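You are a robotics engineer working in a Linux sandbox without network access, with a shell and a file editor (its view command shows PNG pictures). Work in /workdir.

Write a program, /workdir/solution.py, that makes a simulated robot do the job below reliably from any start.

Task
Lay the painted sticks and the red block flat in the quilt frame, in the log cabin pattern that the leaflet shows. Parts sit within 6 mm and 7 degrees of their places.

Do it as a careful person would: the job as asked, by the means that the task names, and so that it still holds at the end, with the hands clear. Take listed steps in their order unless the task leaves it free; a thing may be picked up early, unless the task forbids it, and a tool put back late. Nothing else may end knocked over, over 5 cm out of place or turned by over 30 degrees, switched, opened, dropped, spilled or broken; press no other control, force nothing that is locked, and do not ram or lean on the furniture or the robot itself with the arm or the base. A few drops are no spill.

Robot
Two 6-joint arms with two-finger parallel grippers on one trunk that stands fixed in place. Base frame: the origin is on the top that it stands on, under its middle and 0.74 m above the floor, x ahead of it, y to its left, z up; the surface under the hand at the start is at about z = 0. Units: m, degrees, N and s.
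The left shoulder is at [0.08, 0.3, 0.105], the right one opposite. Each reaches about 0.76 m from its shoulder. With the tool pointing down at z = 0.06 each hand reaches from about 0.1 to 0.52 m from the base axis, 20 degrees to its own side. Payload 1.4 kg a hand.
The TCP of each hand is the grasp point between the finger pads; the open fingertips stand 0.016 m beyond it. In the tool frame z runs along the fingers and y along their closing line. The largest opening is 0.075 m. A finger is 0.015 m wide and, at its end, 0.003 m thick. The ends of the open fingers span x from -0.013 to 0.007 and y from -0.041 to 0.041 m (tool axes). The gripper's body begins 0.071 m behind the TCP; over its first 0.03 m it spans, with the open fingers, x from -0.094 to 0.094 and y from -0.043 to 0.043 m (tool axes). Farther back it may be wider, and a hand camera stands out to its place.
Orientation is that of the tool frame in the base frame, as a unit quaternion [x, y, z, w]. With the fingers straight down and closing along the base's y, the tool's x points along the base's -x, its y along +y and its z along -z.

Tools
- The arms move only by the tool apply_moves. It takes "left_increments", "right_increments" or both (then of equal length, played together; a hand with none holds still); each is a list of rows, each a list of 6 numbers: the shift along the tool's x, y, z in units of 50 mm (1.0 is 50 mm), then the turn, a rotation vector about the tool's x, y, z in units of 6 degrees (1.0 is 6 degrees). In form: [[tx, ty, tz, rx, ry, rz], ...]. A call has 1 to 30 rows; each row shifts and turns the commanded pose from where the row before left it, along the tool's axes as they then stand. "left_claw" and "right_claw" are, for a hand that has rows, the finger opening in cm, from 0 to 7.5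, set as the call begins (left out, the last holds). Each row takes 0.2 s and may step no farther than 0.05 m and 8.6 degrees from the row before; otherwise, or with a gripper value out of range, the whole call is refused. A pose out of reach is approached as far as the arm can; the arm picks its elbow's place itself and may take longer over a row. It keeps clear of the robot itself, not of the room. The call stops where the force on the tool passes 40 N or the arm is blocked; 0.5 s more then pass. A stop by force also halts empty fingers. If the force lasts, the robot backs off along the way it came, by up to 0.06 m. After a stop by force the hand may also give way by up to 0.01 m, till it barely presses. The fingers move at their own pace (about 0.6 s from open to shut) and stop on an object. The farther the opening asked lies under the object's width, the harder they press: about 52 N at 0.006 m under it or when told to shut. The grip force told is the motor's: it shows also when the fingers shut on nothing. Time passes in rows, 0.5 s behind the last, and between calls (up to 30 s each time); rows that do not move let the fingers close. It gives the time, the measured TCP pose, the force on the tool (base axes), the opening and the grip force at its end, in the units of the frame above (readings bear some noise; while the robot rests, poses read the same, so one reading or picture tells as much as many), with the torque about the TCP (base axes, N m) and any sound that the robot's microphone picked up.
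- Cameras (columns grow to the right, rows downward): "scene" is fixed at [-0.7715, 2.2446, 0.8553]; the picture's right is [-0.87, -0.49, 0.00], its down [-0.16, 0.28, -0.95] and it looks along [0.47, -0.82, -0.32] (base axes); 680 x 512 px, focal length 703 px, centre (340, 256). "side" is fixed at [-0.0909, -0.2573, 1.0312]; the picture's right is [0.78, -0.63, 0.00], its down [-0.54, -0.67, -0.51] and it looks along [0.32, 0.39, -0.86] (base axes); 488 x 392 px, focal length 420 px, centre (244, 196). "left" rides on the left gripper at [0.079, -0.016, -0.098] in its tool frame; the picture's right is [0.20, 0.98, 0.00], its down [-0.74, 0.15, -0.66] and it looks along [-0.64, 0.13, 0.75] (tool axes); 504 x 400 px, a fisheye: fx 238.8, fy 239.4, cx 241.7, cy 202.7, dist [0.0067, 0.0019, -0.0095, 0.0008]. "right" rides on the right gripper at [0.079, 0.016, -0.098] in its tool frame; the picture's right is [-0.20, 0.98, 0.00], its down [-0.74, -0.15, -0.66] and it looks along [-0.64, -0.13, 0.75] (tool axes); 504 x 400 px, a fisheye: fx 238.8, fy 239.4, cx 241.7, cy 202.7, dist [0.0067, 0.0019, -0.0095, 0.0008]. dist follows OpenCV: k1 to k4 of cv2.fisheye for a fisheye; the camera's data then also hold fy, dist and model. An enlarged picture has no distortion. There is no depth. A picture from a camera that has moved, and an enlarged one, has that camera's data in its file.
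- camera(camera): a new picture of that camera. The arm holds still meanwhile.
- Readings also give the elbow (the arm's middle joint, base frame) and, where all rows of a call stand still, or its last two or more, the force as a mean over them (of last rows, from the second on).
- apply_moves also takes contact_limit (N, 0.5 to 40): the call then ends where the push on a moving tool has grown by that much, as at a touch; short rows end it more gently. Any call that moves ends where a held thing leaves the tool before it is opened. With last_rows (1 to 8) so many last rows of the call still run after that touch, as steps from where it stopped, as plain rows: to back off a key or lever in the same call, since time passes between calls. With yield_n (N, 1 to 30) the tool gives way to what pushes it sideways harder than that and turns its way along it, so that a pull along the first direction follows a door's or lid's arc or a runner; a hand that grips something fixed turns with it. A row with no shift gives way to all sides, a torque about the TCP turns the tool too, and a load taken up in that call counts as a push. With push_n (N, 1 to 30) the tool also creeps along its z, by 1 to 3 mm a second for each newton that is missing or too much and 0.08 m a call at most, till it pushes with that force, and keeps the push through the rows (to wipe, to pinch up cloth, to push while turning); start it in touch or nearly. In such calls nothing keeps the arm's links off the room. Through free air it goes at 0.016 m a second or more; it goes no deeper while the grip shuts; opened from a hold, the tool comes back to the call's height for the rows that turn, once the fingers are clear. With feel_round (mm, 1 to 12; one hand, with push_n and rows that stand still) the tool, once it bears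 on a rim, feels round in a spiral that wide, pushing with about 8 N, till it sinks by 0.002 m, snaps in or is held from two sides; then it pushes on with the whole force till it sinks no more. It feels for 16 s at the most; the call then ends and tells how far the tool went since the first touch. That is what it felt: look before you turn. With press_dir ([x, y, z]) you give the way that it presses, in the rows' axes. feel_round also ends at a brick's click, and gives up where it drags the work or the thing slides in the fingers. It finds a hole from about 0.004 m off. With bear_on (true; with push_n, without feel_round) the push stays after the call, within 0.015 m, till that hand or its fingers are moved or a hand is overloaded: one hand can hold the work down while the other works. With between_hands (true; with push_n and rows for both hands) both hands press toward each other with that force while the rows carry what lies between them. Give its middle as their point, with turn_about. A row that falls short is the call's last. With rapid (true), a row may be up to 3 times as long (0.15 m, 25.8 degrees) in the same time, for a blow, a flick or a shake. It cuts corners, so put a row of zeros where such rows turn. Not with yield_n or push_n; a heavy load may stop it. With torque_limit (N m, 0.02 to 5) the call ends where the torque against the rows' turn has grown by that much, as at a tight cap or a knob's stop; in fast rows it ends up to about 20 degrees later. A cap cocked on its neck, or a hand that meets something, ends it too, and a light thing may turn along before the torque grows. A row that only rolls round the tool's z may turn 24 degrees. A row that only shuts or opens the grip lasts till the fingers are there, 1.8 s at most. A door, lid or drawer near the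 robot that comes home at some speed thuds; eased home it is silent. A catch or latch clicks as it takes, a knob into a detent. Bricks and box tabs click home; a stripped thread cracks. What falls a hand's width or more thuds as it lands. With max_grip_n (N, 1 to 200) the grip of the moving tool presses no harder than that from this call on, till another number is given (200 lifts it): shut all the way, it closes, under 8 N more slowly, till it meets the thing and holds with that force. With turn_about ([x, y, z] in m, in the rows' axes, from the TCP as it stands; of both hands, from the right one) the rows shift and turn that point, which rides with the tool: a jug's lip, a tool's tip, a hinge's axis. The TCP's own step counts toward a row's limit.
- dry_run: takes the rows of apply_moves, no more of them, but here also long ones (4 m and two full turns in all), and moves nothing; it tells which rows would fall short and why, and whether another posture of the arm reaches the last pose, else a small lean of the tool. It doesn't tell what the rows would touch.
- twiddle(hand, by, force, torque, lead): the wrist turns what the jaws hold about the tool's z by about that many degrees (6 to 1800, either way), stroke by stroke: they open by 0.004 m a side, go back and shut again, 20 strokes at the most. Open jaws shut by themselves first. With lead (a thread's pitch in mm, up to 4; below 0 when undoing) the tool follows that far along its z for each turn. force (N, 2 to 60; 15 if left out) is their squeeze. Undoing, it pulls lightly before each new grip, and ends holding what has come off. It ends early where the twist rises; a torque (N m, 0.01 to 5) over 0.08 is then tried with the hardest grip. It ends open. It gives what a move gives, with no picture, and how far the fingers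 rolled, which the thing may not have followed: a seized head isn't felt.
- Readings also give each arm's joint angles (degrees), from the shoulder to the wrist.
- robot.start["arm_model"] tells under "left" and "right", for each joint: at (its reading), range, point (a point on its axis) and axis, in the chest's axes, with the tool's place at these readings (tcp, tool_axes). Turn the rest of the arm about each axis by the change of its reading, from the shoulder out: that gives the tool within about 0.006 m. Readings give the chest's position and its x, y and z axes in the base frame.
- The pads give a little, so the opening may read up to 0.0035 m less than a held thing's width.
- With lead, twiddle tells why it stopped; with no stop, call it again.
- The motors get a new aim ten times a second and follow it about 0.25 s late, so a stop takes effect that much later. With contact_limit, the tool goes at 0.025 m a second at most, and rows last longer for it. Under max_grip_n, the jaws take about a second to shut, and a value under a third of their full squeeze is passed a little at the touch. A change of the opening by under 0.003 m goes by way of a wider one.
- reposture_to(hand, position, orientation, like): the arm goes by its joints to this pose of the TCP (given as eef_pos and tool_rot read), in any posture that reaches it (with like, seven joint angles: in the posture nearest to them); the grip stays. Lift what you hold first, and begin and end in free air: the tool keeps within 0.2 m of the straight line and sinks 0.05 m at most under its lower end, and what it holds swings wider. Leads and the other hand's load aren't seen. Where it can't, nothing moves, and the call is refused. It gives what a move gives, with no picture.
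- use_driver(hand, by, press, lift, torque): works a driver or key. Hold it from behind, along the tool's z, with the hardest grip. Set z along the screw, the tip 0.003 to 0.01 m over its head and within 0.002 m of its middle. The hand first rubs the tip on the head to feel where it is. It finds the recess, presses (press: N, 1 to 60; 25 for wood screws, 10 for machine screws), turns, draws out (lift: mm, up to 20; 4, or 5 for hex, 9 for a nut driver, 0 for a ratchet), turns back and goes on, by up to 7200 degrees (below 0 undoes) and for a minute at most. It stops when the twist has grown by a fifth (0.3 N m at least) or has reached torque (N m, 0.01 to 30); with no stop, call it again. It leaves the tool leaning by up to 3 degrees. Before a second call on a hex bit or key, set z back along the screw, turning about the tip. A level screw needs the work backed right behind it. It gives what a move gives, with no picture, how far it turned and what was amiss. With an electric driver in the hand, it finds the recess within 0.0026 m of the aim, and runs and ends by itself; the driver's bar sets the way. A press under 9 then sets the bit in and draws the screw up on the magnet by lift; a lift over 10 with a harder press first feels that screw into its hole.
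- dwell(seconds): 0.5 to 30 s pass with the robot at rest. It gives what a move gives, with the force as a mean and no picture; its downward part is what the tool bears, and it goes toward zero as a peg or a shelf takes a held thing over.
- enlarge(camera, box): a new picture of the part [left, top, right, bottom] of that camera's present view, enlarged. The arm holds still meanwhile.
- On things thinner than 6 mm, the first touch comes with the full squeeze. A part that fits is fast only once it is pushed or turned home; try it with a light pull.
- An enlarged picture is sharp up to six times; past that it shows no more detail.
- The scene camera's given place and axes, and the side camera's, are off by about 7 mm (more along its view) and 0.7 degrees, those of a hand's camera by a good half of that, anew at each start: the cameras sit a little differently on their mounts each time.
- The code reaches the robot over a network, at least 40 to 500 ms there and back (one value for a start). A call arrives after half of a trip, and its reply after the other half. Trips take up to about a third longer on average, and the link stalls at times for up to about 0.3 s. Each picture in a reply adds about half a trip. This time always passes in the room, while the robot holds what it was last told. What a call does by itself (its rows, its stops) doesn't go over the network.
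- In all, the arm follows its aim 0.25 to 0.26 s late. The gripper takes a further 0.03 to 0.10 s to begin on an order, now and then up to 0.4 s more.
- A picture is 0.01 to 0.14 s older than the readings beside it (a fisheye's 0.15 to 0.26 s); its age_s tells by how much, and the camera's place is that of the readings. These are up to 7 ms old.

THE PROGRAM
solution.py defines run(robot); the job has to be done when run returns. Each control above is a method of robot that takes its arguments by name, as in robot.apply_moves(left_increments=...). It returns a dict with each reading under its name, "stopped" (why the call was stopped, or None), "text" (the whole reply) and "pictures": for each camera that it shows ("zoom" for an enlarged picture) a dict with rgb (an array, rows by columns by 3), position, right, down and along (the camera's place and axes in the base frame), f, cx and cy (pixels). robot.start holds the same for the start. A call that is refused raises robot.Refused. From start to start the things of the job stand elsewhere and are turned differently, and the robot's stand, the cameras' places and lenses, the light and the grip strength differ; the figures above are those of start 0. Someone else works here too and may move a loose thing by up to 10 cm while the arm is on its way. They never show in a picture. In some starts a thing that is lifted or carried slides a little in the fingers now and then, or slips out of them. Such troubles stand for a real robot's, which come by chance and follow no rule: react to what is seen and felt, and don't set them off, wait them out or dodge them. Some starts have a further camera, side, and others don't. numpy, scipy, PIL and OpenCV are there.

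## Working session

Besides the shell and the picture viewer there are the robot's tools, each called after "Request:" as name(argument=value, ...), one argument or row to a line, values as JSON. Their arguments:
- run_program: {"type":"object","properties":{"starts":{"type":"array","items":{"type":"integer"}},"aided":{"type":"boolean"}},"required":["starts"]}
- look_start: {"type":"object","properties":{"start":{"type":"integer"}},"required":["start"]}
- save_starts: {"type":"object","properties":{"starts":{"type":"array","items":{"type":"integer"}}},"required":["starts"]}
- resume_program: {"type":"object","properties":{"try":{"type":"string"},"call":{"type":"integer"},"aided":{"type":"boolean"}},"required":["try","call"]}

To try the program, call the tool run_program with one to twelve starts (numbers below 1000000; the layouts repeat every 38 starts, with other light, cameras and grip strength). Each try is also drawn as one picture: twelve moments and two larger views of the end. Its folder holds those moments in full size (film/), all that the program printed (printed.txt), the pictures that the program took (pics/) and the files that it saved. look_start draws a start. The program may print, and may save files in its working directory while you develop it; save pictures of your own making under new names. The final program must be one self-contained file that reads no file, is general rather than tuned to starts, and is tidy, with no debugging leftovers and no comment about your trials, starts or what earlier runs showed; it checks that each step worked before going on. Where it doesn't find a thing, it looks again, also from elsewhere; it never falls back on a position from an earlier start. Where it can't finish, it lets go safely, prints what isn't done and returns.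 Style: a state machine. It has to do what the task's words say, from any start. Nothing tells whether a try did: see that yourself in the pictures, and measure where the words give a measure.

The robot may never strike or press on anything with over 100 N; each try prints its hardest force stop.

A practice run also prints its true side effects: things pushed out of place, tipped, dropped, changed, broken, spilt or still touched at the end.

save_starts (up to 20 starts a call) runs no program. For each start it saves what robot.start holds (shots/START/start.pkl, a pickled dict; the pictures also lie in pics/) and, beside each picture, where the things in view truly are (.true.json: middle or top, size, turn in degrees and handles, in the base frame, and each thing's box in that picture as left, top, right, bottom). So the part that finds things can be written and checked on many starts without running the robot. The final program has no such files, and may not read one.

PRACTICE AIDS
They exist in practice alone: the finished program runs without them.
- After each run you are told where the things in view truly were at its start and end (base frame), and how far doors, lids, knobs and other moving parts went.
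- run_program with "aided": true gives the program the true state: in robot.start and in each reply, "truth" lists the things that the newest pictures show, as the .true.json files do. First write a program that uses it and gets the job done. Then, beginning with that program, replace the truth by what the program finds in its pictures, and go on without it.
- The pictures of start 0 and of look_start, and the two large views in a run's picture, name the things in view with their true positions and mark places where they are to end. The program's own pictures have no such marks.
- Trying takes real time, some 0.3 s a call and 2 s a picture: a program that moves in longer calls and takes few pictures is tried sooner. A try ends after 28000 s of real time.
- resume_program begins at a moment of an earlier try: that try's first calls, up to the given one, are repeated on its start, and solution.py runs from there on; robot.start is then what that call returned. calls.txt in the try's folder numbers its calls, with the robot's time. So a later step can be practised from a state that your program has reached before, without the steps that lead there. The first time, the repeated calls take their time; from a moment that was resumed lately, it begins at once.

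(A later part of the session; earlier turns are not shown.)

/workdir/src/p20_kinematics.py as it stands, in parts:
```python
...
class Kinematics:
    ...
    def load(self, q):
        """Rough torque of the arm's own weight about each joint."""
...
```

```bash
cd /workdir && ls && ls src dev runs && cat src/p00_head.py src/p10_geometry.py src/p20_kinematics.py && cat dev/build.sh && cat solution.py
```

```text
dev
pics
runs
shots
solution.py
src
start0
v
dev:
__pycache__
build.sh
cam.py
dist.py
fit0.py
fits0.pkl
kin.py
mont.py
quilt.py
summ.py
t1.py
t2.py
t3.py
t4.py
t5.py
t6.py
t7.py

runs:
003_start3
004_start9
005_start13
005_start7
005_start9
006_start9
007_start0
008_start0
008_start1
008_start11
008_start12
008_start14
008_start18
008_start2
008_start22
008_start28
008_start33
008_start37
008_start7

src:
p00_head.py
p10_geometry.py
p20_kinematics.py
"""Lay the painted sticks and the red block in the quilt frame, in the log cabin pattern."""

import itertools
from dataclasses import dataclass, field

import cv2
import numpy as np
from scipy.spatial.transform import Rotation

# --------------------------------------------------------------------------- geometry

MM = 1e-3
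DEG = np.pi / 180


def turn(axis, angle):
    """Rotation(s) about a coordinate axis as 4 x 4 poses."""
    angle = np.asarray(angle, float)
    out = np.tile(np.eye(4), angle.shape + (1, 1))
    i, j = (axis + 1) % 3, (axis + 2) % 3
    out[..., i, i] = out[..., j, j] = np.cos(angle)
    out[..., j, i] = np.sin(angle)
    out[..., i, j] = -np.sin(angle)
    return out


def shift(x=0.0, y=0.0, z=0.0):
    """Translation(s) as 4 x 4 poses."""
    offset = np.stack(np.broadcast_arrays(x, y, z), -1)
    out = np.tile(np.eye(4), offset.shape[:-1] + (1, 1))
    out[..., :3, 3] = offset
    return out


def make_pose(position, rotation):
    u, _, vt = np.linalg.svd(rotation)
    out = shift(*position)
    out[:3, :3] = u @ vt
    return out


def flat_pose(x, y, yaw, z=0.0):
    return shift(x, y, z) @ turn(2, yaw)


def yaw_of(pose):
    return np.arctan2(pose[..., 1, 0], pose[..., 0, 0])


def wrap(angle, period=2 * np.pi):
    return (angle + period / 2) % period - period / 2


def inv(pose):
    out = np.zeros_like(pose)
    out[..., :3, :3] = np.swapaxes(pose[..., :3, :3], -1, -2)
    out[..., :3, 3:] = -out[..., :3, :3] @ pose[..., :3, 3:]
    out[..., 3, 3] = 1.0
    return out


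def from_vector(vector):
    """Pose of a shift and a rotation vector."""
    out = shift(*vector[:3])
    out[:3, :3] = cv2.Rodrigues(np.array(vector[3:], float))[0]
    return out


def to_vector(pose):
    """Shift and rotation vector of a pose or of a stack of poses."""
    rotation = Rotation.from_matrix(pose[..., :3, :3]).as_rotvec()
    return np.concatenate([pose[..., :3, 3], rotation], -1)


def carry(pose, points):
    """Points (n x 3) under a pose or a stack of poses."""
    return np.asarray(points) @ np.swapaxes(pose[..., :3, :3], -1, -2) + pose[..., None, :3, 3]


def between(start, end, share):
    """The pose that lies a share of the straight way from start to end."""
    return start @ from_vector(share * to_vector(inv(start) @ end))


def box_corners(half):
    return np.array(list(itertools.product((-1, 1), repeat=3))) * half


DOWN = turn(1, np.pi)


# --------------------------------------------------------------------------- arm model

class Kinematics:
    """Closed-form model of one arm: azimuth, three pitch joints, sideways tilt and roll."""

    JOINTS = [0, 1, 3, 4, 5, 6]

    def __init__(self, start, hand):
        model = start["arm_model"][hand]
        chest = np.array(start["chest position"])
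        points = np.array(model["point"])[self.JOINTS] + chest
        axes = np.array(model["axis"])[self.JOINTS]
        tool = make_pose(model["tcp"] + chest, np.array(model["tool_axes"]).T)
        wrist = points[4] + axes[4] * (axes[4] @ (points[5] - points[4]))
        self.base = points[0, :2]
        self.shoulder = np.linalg.norm(points[1, :2] - self.base), points[1, 2]
        self.links = np.linalg.norm(np.diff([*points[1:4], wrist], axis=0), axis=1)
        self.tcp = tool[:3, :3].T @ (tool[:3, 3] - wrist)
        q = self.inverse(tool)
        self.sign = np.sign((self.axes(q) * axes).sum(1))
        self.zero = q - self.sign * np.array(model["at"])[self.JOINTS] * DEG
        ranges = np.array(model["range"])[self.JOINTS] * DEG
        self.low, self.high = np.sort(self.zero[:, None] + self.sign[:, None] * ranges).T

    def frames(self, q):
        """Poses at the shoulder, the elbow, the forearm's end, the wrist and the TCP."""
        q = np.moveaxis(q, -1, 0)
        shoulder = (shift(*self.base) @ turn(2, q[0])
                    @ shift(self.shoulder[0], 0, self.shoulder[1]) @ turn(1, q[1]))
        elbow = shoulder @ shift(z=self.links[0]) @ turn(1, q[2])
        forearm = elbow @ shift(z=self.links[1]) @ turn(1, q[3])
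        wrist = forearm @ shift(z=self.links[2]) @ turn(0, q[4])
        return shoulder, elbow, forearm, wrist, wrist @ turn(2, q[5]) @ shift(*self.tcp)

    def forward(self, q):
        return self.frames(q)[-1]

    def axes(self, q):
        shoulder, _, _, wrist, _ = self.frames(q)
        return np.array([(0, 0, 1)] + [shoulder[:3, 1]] * 3 + [wrist[:3, 0], wrist[:3, 2]])

    def inverse(self, pose):
        """Joint angles with the elbow up; NaN where the pose is out of reach."""
        wrist = pose[..., :3, 3] - pose[..., :3, :3] @ self.tcp
        x, y = wrist[..., 0] - self.base[0], wrist[..., 1] - self.base[1]
        azimuth = np.arctan2(y, x)
        local = turn(2, -azimuth) @ pose
        pitch = np.arctan2(local[..., 0, 2], local[..., 2, 2]) % (2 * np.pi)
        tilt = np.arcsin(np.clip(-local[..., 1, 2], -1, 1))
        roll = np.arctan2(local[..., 1, 0], local[..., 1, 1])
        upper, lower, last = self.links
        out = np.hypot(x, y) - self.shoulder[0] - last * np.sin(pitch)
        up = wrist[..., 2] - self.shoulder[1] - last * np.cos(pitch)
        cosine = (out ** 2 + up ** 2 - upper ** 2 - lower ** 2) / (2 * upper * lower)
        elbow = np.arccos(np.where(np.abs(cosine) <= 1, cosine, np.nan))
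        lift = np.arctan2(out, up) - np.arctan2(lower * np.sin(elbow), upper + lower * cosine)
        return np.stack([azimuth, lift, elbow, pitch - lift - elbow, tilt, roll], -1)

    def room(self, q):
        """The least angle left before a joint's end; negative where there is no solution."""
        return np.nan_to_num(np.minimum(q - self.low, self.high - q).min(-1), nan=-1.0)

    def load(self, q):
        """Rough torque of the arm's own weight about each joint."""
        shoulder, elbow, forearm, wrist, tool = (f[..., :3, :] for f in self.frames(q))
        hand = tool[..., 3] - 0.11 * tool[..., 2] - 0.04 * tool[..., 0]
        masses = [(1.4, (shoulder[..., 3] + elbow[..., 3]) / 2),
                  (1.2, (elbow[..., 3] + forearm[..., 3]) / 2), (0.45, wrist[..., 3]), (1.0, hand)]
        torques = np.zeros(q.shape)
        for k, (frame, axis) in enumerate([(shoulder, 1), (elbow, 1), (forearm, 1), (wrist, 0)]):
            lever = sum(mass * (centre - frame[..., 3]) for mass, centre in masses[k:])
            torques[..., k + 1] = 9.81 * (lever[..., 0] * frame[..., 1, axis]
                                          - lever[..., 1] * frame[..., 0, axis])
        return torques

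    def read(self, reply, hand):
        """Joint angles of a reply, sharpened with its finer TCP position."""
        q = self.zero + self.sign * np.array(reply[f"{hand}_joint angles"])[self.JOINTS] * DEG
        places = self.forward(q + np.vstack([np.zeros(6), 1e-5 * np.eye(6)]))[:, :3, 3]
        slope = (places[1:] - places[0]).T / 1e-5
        miss = np.array(reply[f"{hand}_eef_pos"]) - places[0]
        return q + slope.T @ np.linalg.solve(slope @ slope.T + 0.02 * np.eye(3), miss)


#!/bin/bash
cat /workdir/src/p*.py > /workdir/dev/quilt.py
import sys,os,time,pickle
sys.path.insert(0,'/workdir/dev')
from quilt import *
np.set_printoptions(precision=2,suppress=True,linewidth=160)
class A:
    def __init__(s,robot,h,log):
        s.robot=robot;s.h=h;s.k=Kinematics(robot.start,h);s.q=s.k.read(robot.start,h);s.C=s.k.forward(s.q);s.log=log;s.r=robot.start;s.qs=[s.q]
    def rows(s,Ts,C):
        rows=[]
        for T in Ts:
            v=to_vector(inv(C)@T);n=int(np.ceil(max(np.linalg.norm(v[:3])/.048,np.linalg.norm(v[3:])/(8.4*DEG),1e-9)));P=C
            for i in range(n):
                N=between(C,T,(i+1)/n);w=to_vector(inv(P)@N);rows.append([float(x) for x in np.r_[w[:3]/.05,w[3:]/(6*DEG)]]);P=N
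            C=T
        return rows
    def goq(s,q,**k):
        Ts=s.k.forward(s.q+(q-s.q)*np.linspace(0,1,50)[:,None]);v=to_vector(inv(Ts[:-1])@Ts[1:])
        n=int(np.ceil(49*max(np.linalg.norm(v[:,:3],axis=1).max()/.047,np.linalg.norm(v[:,3:],axis=1).max()/(8.2*DEG),1e-9)))
        rows=s.rows(s.k.forward(s.q+(q-s.q)*np.linspace(0,1,n+1)[1:,None]),s.C);s.C=s.k.forward(q);s.q=q
        for i in range(0,len(rows),30): s.r=s.robot.apply_moves(**{s.h+'_increments':rows[i:i+30]},**k)
        m=s.k.read(s.r,s.h);s.qs.append(m)
        if s.r['stopped'] or np.abs(m-q).max()>3*DEG: s.log.append(dict(note=(s.h,q/DEG,(m-q)/DEG,s.r['stopped'],s.r['text'][-300:])))
        return m
    def shot(s,**kw):
        p=s.robot.camera(camera=s.h)
        s.log.append(dict(h=s.h,pic=list(p['pictures'].values())[0],r={k:v for k,v in s.r.items() if k not in('pictures','truth')},q=s.q.copy(),qs=list(s.qs),truth=p.get('truth'),**kw))
def run(robot):
    log=[];t0=time.time();num=int(os.getcwd().split('start')[-1])
    c=np.array([t for t in robot.start['truth'] if t['name']=='quilt frame'][0]['centre']); rng=np.random.default_rng(num)
    arms={h:A(robot,h,log) for h in ('left','right')}
    def polar(a,az,r,z,tilt,roll,lean=0):
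        sg=1 if a.h=='left' else -1
        return shift(*a.k.base)@turn(2,sg*az*DEG)@shift(r,0,z)@turn(1,-tilt*DEG)@turn(0,lean*DEG)@DOWN@turn(2,sg*roll*DEG)
    for h,a in arms.items():
        t=a.r['clock'];p=a.C;r=robot.reposture_to(hand=h,position=[float(x) for x in p[:3,3]],orientation=[float(x) for x in Rotation.from_matrix(p[:3,:3]).as_quat()])
        log.append(dict(note=('reposture',r['clock']-t,(a.k.read(r,h)-a.q)/DEG)))
    a=arms['right'];a.goq(a.k.inverse(polar(a,60,.25,.12,0,0)))
    for h,a in arms.items():
        for v in [(az,.27,.13,0,90) for az in (90,50,15,-20,-55)]+[(az,.42,.24,25,0) for az in (-40,0,35,70)]:
            q=a.k.inverse(polar(a,*v));assert a.k.room(q)>0,v
            a.goq(q,**{h+'_claw':0.2});a.shot(kind='survey')
        d=c[:2]-a.k.base;az=np.degrees(np.arctan2(d[1],d[0]))*(1 if h=='left' else -1);rr=np.linalg.norm(d)
        for roll in (0,45,95,-10,-50,-95,0):
            for tr in range(300):
                T=polar(a,az+rng.uniform(-15,15),min(rr+rng.uniform(-.05,.1),rng.uniform(.3,.45)),rng.uniform(.07,.2),rng.uniform(-10,25),roll+rng.uniform(-10,10),rng.uniform(-12,12))
                q=a.k.inverse(T);u=(inv(T)@np.r_[c,1])[:3]-[.079,0,-.098]
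                if a.k.room(q)>4*DEG and T[0,3]<.44 and np.linalg.norm(T[:2,3]-a.k.base)>.2 and np.linalg.norm(T[:2,3])>.22 and (abs(u[1])<1.1*u[2] and -.8*u[2]<u[0]<-.1*u[2] or tr>200): break
            else: continue
            a.goq(q,**{h+'_claw':7.5});a.shot(kind='cal')
        if h=='left':
            a.goq(a.k.inverse(polar(a,30,.33,.08,0,60)));q0=a.q.copy();S=[]
            if num%2:
              for st in [.3]*8+[-.3]*12+[.3]*8:
                m=a.goq(a.q+st*DEG*np.array([1,1,-1,1,1,1]));S.append((a.q-q0,m-q0))
              log.append(dict(stairs=np.array(S)/DEG))
            if num==0:
                for r_ in (.08,.1,.12,.14,.17):
                  for tilt in (0,-20,-35):
                    for roll in (0,50,80,100):
                        T=polar(a,0,r_,.03,tilt,roll);q=a.k.inverse(T)
                        Ts=a.k.forward(a.q+(q-a.q)*np.linspace(0,1,7)[:,None]);v=to_vector(inv(Ts[:-1])@Ts[1:])
                        x=robot.dry_run(left_increments=(v/([.05]*3+[6*DEG]*3)).tolist())
                        log.append(dict(note=('dry',r_,tilt,roll,round(a.k.room(q)/DEG),x['text'][-170:])))
        a.goq(a.k.inverse(polar(a,60,.25,.12,0,0)))
    pickle.dump(dict(start=robot.start,log=log),open('log.pkl','wb'))
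    print(round(time.time()-t0),time.strftime('%X'))
```

```bash
cd /workdir && cat dev/cam.py dev/fit0.py dev/t3.py dev/mont.py
```

```text
import numpy as np,cv2
from kin import *
class Cam:
    def __init__(s,p):
        s.rgb=p['rgb'];s.f=np.array([p['f'],p.get('fy',p['f'])]);s.c=np.array([p['cx'],p['cy']]);s.k=np.array(p['dist']) if p.get('model')=='fisheye' else None
        U,_,V=np.linalg.svd(np.c_[p['right'],p['down'],p['along']]); s.T=T_of(p['position'],U@V)
    def pc(s,X):
        if s.k is None: return X[...,:2]/np.maximum(X[...,2:],1e-3)*s.f+s.c-.5
        r=np.hypot(X[...,0],X[...,1])+1e-12;t=np.arctan2(r,X[...,2]);t2=t*t
        d=t*(1+t2*(s.k[0]+t2*(s.k[1]+t2*(s.k[2]+t2*s.k[3]))))
        return X[...,:2]*(d/r)[...,None]*s.f+s.c-.5
    def proj(s,P,T=None):
        T=s.T if T is None else T
        return s.pc((np.asarray(P)-T[:3,3])@T[:3,:3])
    def rays(s,uv):
        m=(np.asarray(uv,float)+.5-s.c)/s.f
        if s.k is None: X=np.concatenate([m,np.ones_like(m[...,:1])],-1); return X/np.linalg.norm(X,axis=-1,keepdims=True)
        d=np.linalg.norm(m,axis=-1)+1e-12;t=d.copy()
        for _ in range(5):
            t2=t*t;t=d/(1+t2*(s.k[0]+t2*(s.k[1]+t2*(s.k[2]+t2*s.k[3]))))
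        return np.concatenate([m*(np.sin(t)/d)[...,None],np.cos(t)[...,None]],-1)
def square(h,z,n=40):
    t=np.linspace(-h,h,n);o=np.ones(n)
    return np.concatenate([np.c_[t,-h*o,z*o],np.c_[h*o,t,z*o],np.c_[-t,h*o,z*o],np.c_[-h*o,-t,z*o]])
def tr(T,P): return P@T[:3,:3].T+T[:3,3]
from cam import *
def samp(img,uv):
    sh=uv.shape[:-1];u=uv.reshape(-1,1,2).astype(np.float32)
    o=np.concatenate([cv2.remap(img,u[i:i+30000],None,cv2.INTER_LINEAR,borderMode=cv2.BORDER_CONSTANT,borderValue=np.nan) for i in range(0,len(u),30000)])
    return o.reshape(sh+img.shape[2:])
def delta(x): return T_of(x[:3],rv(x[3:]))
def frame_edges(Tc,ho=.1065,hf=.0905,zf=.011,n=40):
    # Tc: camera in frame coords. returns P, outward dir, kind
    P=[];N=[];K=[]
    for k in range(4):
        R=Rz(90*k);c=R.T@Tc[:3,3];t=np.linspace(-.95,.95,n)
        P.append(np.c_[np.full(n,ho),t*ho,np.full(n,.02 if c[0]<ho else 0)]@R.T);N+= [R[:,0]]*n;K+=[0 if c[0]<ho else 2]*n
        if c[0]<hf-0.015:
            P.append(np.c_[np.full(n,hf),t*hf,np.full(n,zf)]@R.T);N+=[R[:,0]]*n;K+=[1]*n
    return np.concatenate(P),np.array(N),np.array(K)
def maps(c):
    im=cv2.GaussianBlur(c.rgb.astype(np.float32),(0,0),0.6)+4
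    r,g,b=im[...,0],im[...,1],im[...,2]
    red=np.log(r/g); L=np.log(im.sum(2))
    grip=((im.max(2)<85)&(np.abs(red)<.15)&(np.abs(np.log(g/b))<.15)).astype(np.uint8)
    grip=cv2.dilate(cv2.morphologyEx(grip,cv2.MORPH_OPEN,np.ones((3,3))),np.ones((7,7)))
    rim=np.clip((red-.17)/.1,0,1)*(red<.7); floor=np.clip((np.log(g/b)-.08)/.1,0,1)*(red>-.02)*np.clip((.27-red)/.06,0,1)
    for m in (rim,floor): m[grip>0]=np.nan
    im[grip>0]=np.nan
    return rim.astype(np.float32),floor.astype(np.float32),im
def measure(c,M,Tc,R,fine,**g):
    P,N,K=frame_edges(Tc,**g); u=c.proj(P,Tc); tg=c.proj(P+1e-3*np.cross(N,[0,0,1]),Tc)-u
    n=np.c_[tg[:,1],-tg[:,0]];n/=np.linalg.norm(n,axis=1)[:,None]; n*=np.sign(((c.proj(P+1e-3*N,Tc)-u)*n).sum(1))[:,None]
    st=.25 if fine else 1;w=int(round((1 if fine else 3)/st));s=np.arange(-R-w*st,R+w*st+.01,st);U=u[:,None]+s[None,:,None]*n[:,None]
    if fine:
        I=samp(M[2],U); v=I.sum(2); v=np.where((K==1)[:,None],v,-I[...,2]*3)
    else:
        rim=samp(M[0],U);fl=samp(M[1],U); v=np.where((K==1)[:,None],(fl-rim),rim*2+fl)
    cs=np.cumsum(np.nan_to_num(v),1);bad=np.cumsum(np.isnan(v),1)
    d=(cs[:,w:-w]-cs[:,:-2*w])-(cs[:,2*w:]-cs[:,w:-w]); d=d/w; d[(bad[:,2*w:]-bad[:,:-2*w])>0]=0
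    j=d.argmax(1);ok=(d.max(1)>(25 if fine else .8))&(j>0)&(j<d.shape[1]-1);j=np.clip(j,1,d.shape[1]-2);i=np.arange(len(j))
    off=s[w:-w][j]+st/2+st*.5*(d[i,j-1]-d[i,j+1])/np.minimum(d[i,j-1]-2*d[i,j]+d[i,j+1],-1e-9)
    return P[ok],(u+off[:,None]*n)[ok],n[ok],K[ok],N[ok]
def fit_frame(c,Tc,**g):
    M=maps(c);T0=Tc.copy()
    for R,fine,sc in ((45,0,12),(35,0,8),(20,0,4),(10,0,2),(5,0,1.5),(3,1,.7),(2,1,.4),(2,1,.4)):
        P,q,n,K,N=measure(c,M,Tc,R,fine,**g)
        for it in range(4):
            f=lambda x:((c.proj(P,Tc@delta(x))-q)*n).sum(1)
            r=f(np.zeros(6));Jm=np.array([(f(e*1e-5)-r)/1e-5 for e in np.eye(6)]).T;w=1/(1+(r/sc)**2)/sc**2/4
            D=np.linalg.inv(T0)@Tc;x0=np.r_[D[:3,3],vr(D[:3,:3])];Pr=np.diag([1/.015**2]*3+[1/.05**2]*3)
            Tc=Tc@delta(np.linalg.solve(Jm.T@(Jm*w[:,None])+Pr,-Jm.T@(w*r)-Pr@x0))
    return Tc,(P,q,n,K,N),f(np.zeros(6))
import pickle,sys
from fit0 import *
from scipy.optimize import least_squares
np.set_printoptions(precision=2,suppress=True,linewidth=170)
out=pickle.load(open('fits0.pkl','rb'))
def grav(k,q):
    T,P,A=k.chain(q);m=[(1.4,(P[1]+P[2])/2,2),(1.2,(P[2]+P[3])/2,3),(.45,P[4],4),(1.0,T[:3,3]-.11*T[:3,2]-.044*T[:3,0],6)]
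    return np.array([sum(np.dot(np.cross(p-P[j],[0,0,-9.81*w]),A[j]) for w,p,n in m if j<n) for j in range(6)])
for s in (9,13,7):
  for h in ('left','right'):
    O=[o for o in out if o['s']==s and o['h']==h and np.median(np.abs(o['r']))<.3 and len(o['r'])>100]
    k=Kin(O[0]['start'],h)
    for o in O:
        o['q']=joints(o['L']['r'],h); tool=pose(o['L']['r'],h); o['mount']=np.linalg.inv(tool)@o['c'].T; o['g']=grav(k,o['q'])
        o['q']=k.ik(o['c'].T@np.linalg.inv(np.linalg.inv(pose(O[0]['start'],h))@Cam(pickle.load(open(f'../shots/{s}/start.pkl','rb'))['pictures'][h]).T) if 0 else tool,o['q'])[0]
        o['fr']=np.sign(o['L']['q']-o['q'])
    for use in ('', 'g','gb','gbt'):
        def pred(x,o):
            q=o['q']+x[:6]
            if 'g' in use: q=q+o['g']*np.r_[0,x[15:18],x[17],0]
            if 'b' in use: q=q+o['fr']*x[18:24]
            W=k.fk(q)@o['mount']@delta(np.r_[x[6:9]/1e3,np.radians(x[9:12])])
            if 't' in use: W=delta(np.r_[0,0,x[24]/1e3,np.radians(x[25:27]),0])@W
            return np.linalg.inv(o['F']@delta([x[12]/1e3,x[13]/1e3,0,0,0,np.radians(x[14])]))@W
        def res(x):
            R=[]
            for o in O:
                P,q,n,K,N=o['m'];r=((o['c'].proj(P,pred(x,o))-q)*n).sum(1)[np.abs(o['r'])<.6];R.append(r/np.sqrt(len(r))*3)
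            return np.concatenate(R+[x[:6]/4,x[6:9]/4,x[9:12]/.4,x[12:15]/.4,x[15:18]/.3,x[18:24]/.3,x[24:27]/[3,.5,.5]])
        r=least_squares(res,np.zeros(27));x=r.x
        rr=[np.sqrt(np.mean((((o['c'].proj(o['m'][0],pred(x,o))-o['m'][1])*o['m'][2]).sum(1)[np.abs(o['r'])<.6])**2)) for o in O]
        print(s,h,len(O),use.ljust(3),'rms %.2f'%np.mean(rr),'dq',x[:6],'mnt',x[6:12],*((x[15:18],x[18:24],x[24:]) if use=='gbt' else ()))
import sys,cv2,numpy as np
def mont(files,out,cols=2,scale=1.0):
    ims=[cv2.imread(f) for f in files]
    ims=[cv2.resize(i,None,fx=scale,fy=scale,interpolation=cv2.INTER_CUBIC if scale>1 else cv2.INTER_AREA) for i in ims]
    h=max(i.shape[0] for i in ims);w=max(i.shape[1] for i in ims)
    rows=(len(ims)+cols-1)//cols
    M=np.zeros((rows*h,cols*w,3),np.uint8)
    for k,i in enumerate(ims):
        M[k//cols*h:k//cols*h+i.shape[0],k%cols*w:k%cols*w+i.shape[1]]=i
    cv2.imwrite(out,M)
if __name__=='__main__':
    mont(sys.argv[4:],sys.argv[1],int(sys.argv[2]),float(sys.argv[3]))
```

View /workdir/start0/pics/000_scene.png

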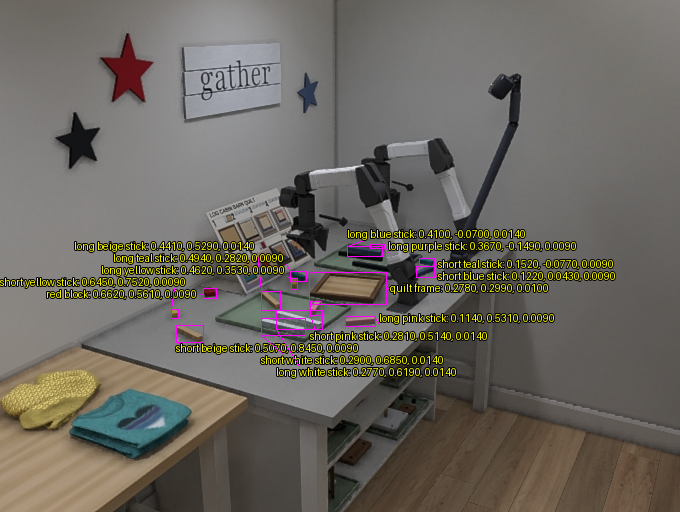

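```bash
cd /workdir/dev && cat > t8.py <<'E'
import pickle,sys,cv2,numpy as np
s=sys.argv[1];h=sys.argv[2]
D=pickle.load(open(f'../runs/008_start{s}/log.pkl','rb'))
ims=[l['pic']['rgb'] for l in D['log'] if l.get('kind')=='survey' and l['h']==h]
M=np.vstack([np.hstack(ims[i:i+3]) for i in (0,3,6)])
cv2.imwrite('../v/a.png',M[...,::-1])
E
python3 t8.py 1 left
```

```text
(no output)
```

View /workdir/v/a.png

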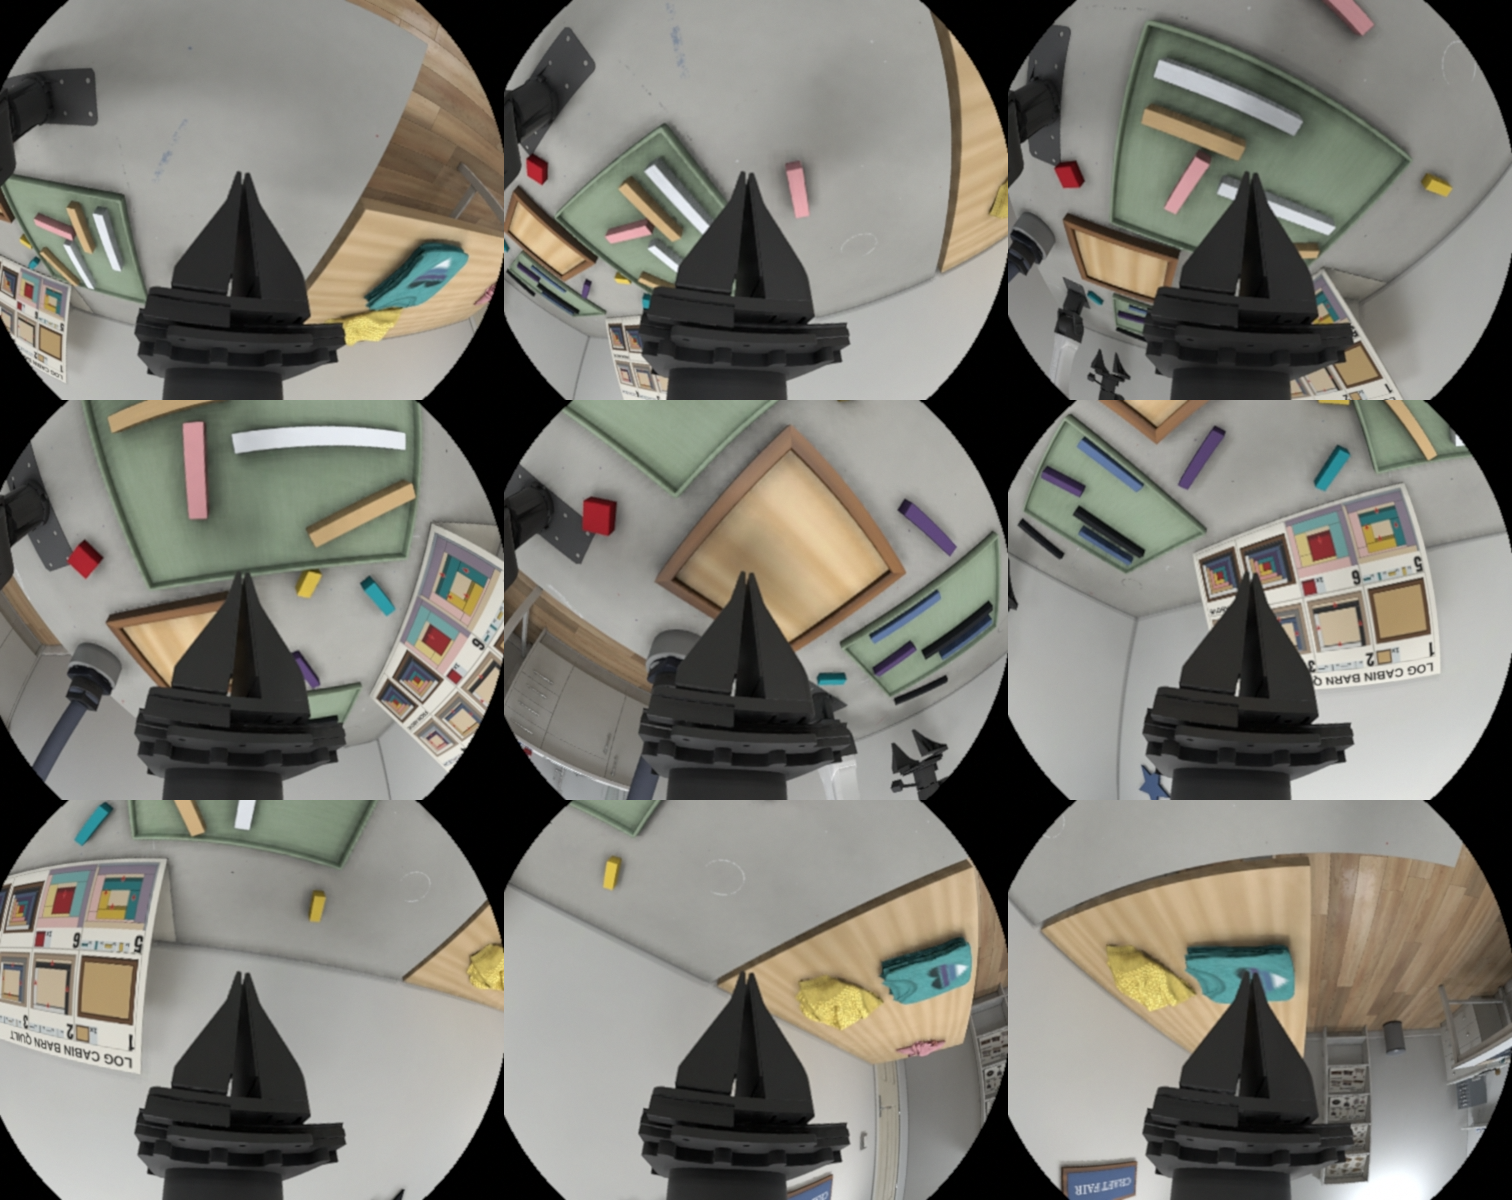

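```bash
cd /workdir/dev && python3 t8.py 0 right && python3 - <<'E'
import pickle,numpy as np,json,glob
np.set_printoptions(precision=2,suppress=True,linewidth=170)
for s in (1,7,11):
    D=pickle.load(open(f'../runs/008_start{s}/log.pkl','rb'))
    for l in D['log']:
        if 'stairs' in l:
            S=l['stairs'];print(s);print(np.c_[S[:,0,0],(S[:,1]-S[0,1]*0)*np.array([1,1,-1,1,1,1])])
    break
for s in range(38):
    st=pickle.load(open(f'../shots/{s}/start.pkl','rb'))
    T=json.load(open(glob.glob(f'../shots/{s}/pics/*scene*.true.json')[0]))
    T=T if isinstance(T,list) else T['things']
    f=[t for t in T if t['name']=='quilt frame']
    print(s,f[0]['centre'] if f else None,f[0]['yaw'] if f else None,np.array(st['pictures']['scene']['position']),'side' in st['pictures'],np.array(st['left_eef_pos']),np.array(st['right_eef_pos']))
E
```

```text
1
[[ 0.3   0.27 -0.11 -0.05 -0.03  0.1   0.18]
 [ 0.6   0.42  0.24  0.33  0.46  0.18  0.18]
 [ 0.9   0.61  0.31  0.47  0.44  0.29  0.27]
 [ 1.2   1.08  1.    1.03  1.09  0.69  0.98]
 [ 1.5   1.42  1.1   1.12  1.3   1.18  1.28]
 [ 1.8   1.43  1.1   1.12  1.3   1.17  1.28]
 [ 2.1   1.88  1.36  1.33  1.42  1.59  1.67]
 [ 2.4   2.05  1.9   1.92  2.09  1.71  1.77]
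 [ 2.1   2.02  1.9   1.93  2.08  1.72  1.77]
 [ 1.8   1.86  1.81  1.89  1.92  1.61  1.77]
 [ 1.5   1.66  1.81  1.82  1.79  1.51  1.68]
 [ 1.2   1.5   1.58  1.25  1.39  1.59  1.58]
 [ 0.9   1.21  1.38  1.12  1.11  1.38  1.48]
 [ 0.6   0.91  1.2   1.03  0.88  1.18  0.78]
 [ 0.3   0.39  1.09  0.91  0.71  0.59  0.37]
 [ 0.    0.15  0.78  0.61  0.52  0.41  0.27]
 [-0.3   0.15  0.51  0.41  0.3   0.26  0.28]
 [-0.6  -0.2   0.34  0.32  0.16  0.09  0.08]
 [-0.9  -0.75 -0.02 -0.07 -0.39 -0.49 -0.83]
 [-1.2  -0.98 -0.33 -0.54 -0.81 -0.73 -0.92]
 [-0.9  -0.93 -0.31 -0.53 -0.74 -0.7  -0.92]
 [-0.6  -0.76 -0.32 -0.54 -0.63 -0.59 -0.92]
 [-0.3  -0.52 -0.32 -0.39 -0.28 -0.5  -0.73]
 [ 0.   -0.45 -0.31 -0.36 -0.21 -0.49 -0.62]
 [ 0.3  -0.18 -0.27 -0.31 -0.1  -0.42 -0.42]
 [ 0.6   0.37  0.05  0.15  0.13  0.11  0.08]
 [ 0.9   0.61  0.42  0.61  0.79  0.38  0.58]
 [ 1.2   0.96  0.52  0.75  1.06  0.81  0.88]]
0 [0.278, 0.299, 0.01] 15.0 [-0.77  2.24  0.86] True [0.4  0.3  0.12] [ 0.4  -0.3   0.12]
1 [0.213, 0.009, 0.01] 94.0 [0.43 0.96 0.43] True [0.4  0.3  0.13] [ 0.4  -0.3   0.13]
2 [0.368, 0.24, 0.01] 167.0 [-0.29  1.02  0.59] True [0.4  0.3  0.12] [ 0.4  -0.3   0.12]
3 [0.252, 0.303, 0.01] -90.0 [0.38 1.57 0.66] True [0.17 0.54 0.12] [ 0.4  -0.3   0.12]
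4 [0.315, 0.26, 0.01] -91.0 [-0.14  1.06  0.57] True [0.4  0.3  0.11] [ 0.4  -0.3   0.13]
5 [0.209, 0.096, 0.01] -10.0 [-0.56  1.15  0.69] True [0.38 0.45 0.12] [ 0.39 -0.3   0.13]
6 [0.308, 0.214, 0.01] -90.0 [-0.79  1.64  0.45] True [0.25 0.49 0.12] [ 0.39 -0.3   0.13]
7 [0.33, -0.121, 0.01] -95.0 [-0.63  0.86  0.4 ] True [0.4  0.3  0.11] [ 0.4  -0.3   0.12]
8 [0.282, 0.226, 0.01] -90.0 [-0.43  1.29  0.59] True [0.25 0.49 0.13] [ 0.4  -0.29  0.12]
9 [0.313, 0.086, 0.01] -88.0 [-0.47  0.96  0.38] True [0.4  0.3  0.13] [ 0.4  -0.29  0.12]
10 [0.328, 0.299, 0.01] -90.0 [0.43 1.27 0.39] True [0.13 0.55 0.13] [ 0.4  -0.3   0.12]
11 [0.311, 0.288, 0.01] -88.0 [0.55 1.62 0.53] True [0.18 0.53 0.12] [ 0.4  -0.3   0.12]
12 [0.278, 0.277, 0.01] 4.0 [0.59 1.6  0.61] True [0.18 0.53 0.12] [ 0.4  -0.3   0.13]
13 [0.217, 0.103, 0.01] 93.0 [0.21 1.08 0.36] True [0.4  0.3  0.11] [ 0.4  -0.3   0.12]
14 [0.313, 0.083, 0.01] -95.0 [-0.46  1.33  0.43] True [0.39 0.43 0.12] [ 0.4  -0.3   0.12]
15 [0.312, 0.218, 0.01] -93.0 [-0.83  2.19  0.7 ] True [0.4  0.3  0.12] [ 0.4  -0.3   0.12]
16 [0.292, 0.163, 0.01] 176.0 [0.09 1.15 0.45] True [0.24 0.49 0.12] [ 0.4  -0.3   0.13]
17 [0.238, 0.2, 0.01] 7.0 [-0.1   1.53  0.38] True [0.4  0.3  0.13] [ 0.4  -0.3   0.13]
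18 [0.327, 0.287, 0.01] -90.0 [0.52 1.27 0.52] True [0.4  0.3  0.13] [ 0.4  -0.3   0.12]
19 [0.314, 0.267, 0.01] -176.0 [-0.29  1.74  0.77] True [0.21 0.51 0.11] [ 0.39 -0.3   0.13]
20 [0.311, 0.247, 0.01] -95.0 [-0.38  1.5   0.41] True [0.4  0.3  0.13] [ 0.4  -0.3   0.12]
21 [0.315, 0.173, 0.01] -89.0 [-0.23  1.41  0.76] True [0.4  0.3  0.13] [ 0.4  -0.3   0.12]
22 [0.302, 0.223, 0.01] -88.0 [-0.28  1.04  0.43] True [0.22 0.51 0.12] [ 0.4  -0.3   0.12]
23 [0.399, 0.203, 0.01] -92.0 [-0.26  1.37  0.62] True [0.4  0.3  0.12] [ 0.4  -0.3   0.13]
24 [0.318, 0.275, 0.01] -90.0 [0.51 1.21 0.54] True [0.17 0.54 0.12] [ 0.4  -0.3   0.12]
25 [0.314, 0.168, 0.01] -89.0 [-0.13  1.1   0.35] True [0.24 0.5  0.13] [ 0.39 -0.3   0.13]
26 [0.265, 0.245, 0.01] -90.0 [-0.18  1.36  0.53] True [0.4  0.3  0.12] [ 0.4  -0.3   0.12]
27 [0.32, 0.179, 0.01] -86.0 [-0.63  1.65  0.64] True [0.4  0.3  0.13] [ 0.4  -0.3   0.12]
28 [0.327, 0.186, 0.01] -92.0 [0.05 1.2  0.57] True [0.25 0.49 0.12] [ 0.4  -0.3   0.12]
29 [0.315, 0.195, 0.01] -90.0 [-0.65  1.26  0.46] True [0.4  0.3  0.13] [ 0.39 -0.3   0.13]
30 [0.35, -0.115, 0.01] 99.0 [-0.32  0.55  0.56] True [0.4  0.3  0.12] [ 0.4  -0.3   0.12]
31 [0.312, 0.178, 0.01] -91.0 [-0.98  1.41  0.73] True [0.23 0.5  0.13] [ 0.4  -0.3   0.12]
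32 [0.312, 0.079, 0.01] -93.0 [-0.32  1.3   0.62] True [0.4  0.3  0.12] [ 0.4  -0.3   0.12]
33 [0.359, 0.29, 0.01] -92.0 [-0.53  2.27  0.77] True [0.2  0.52 0.12] [ 0.39 -0.3   0.13]
34 [0.335, 0.275, 0.01] 4.0 [-0.98  2.02  1.07] True [0.13 0.55 0.12] [ 0.4  -0.3   0.12]
35 [0.275, 0.302, 0.01] -96.0 [0.48 2.43 1.02] True [0.19 0.63 0.12] [ 0.4  -0.3   0.12]
36 [0.232, 0.124, 0.01] -88.0 [-0.38  1.37  0.52] True [0.4  0.3  0.13] [ 0.4  -0.3   0.12]
37 [0.329, 0.302, 0.01] -95.0 [0.25 1.37 0.39] True [0.1  0.64 0.13] [ 0.4  -0.3   0.13]
```

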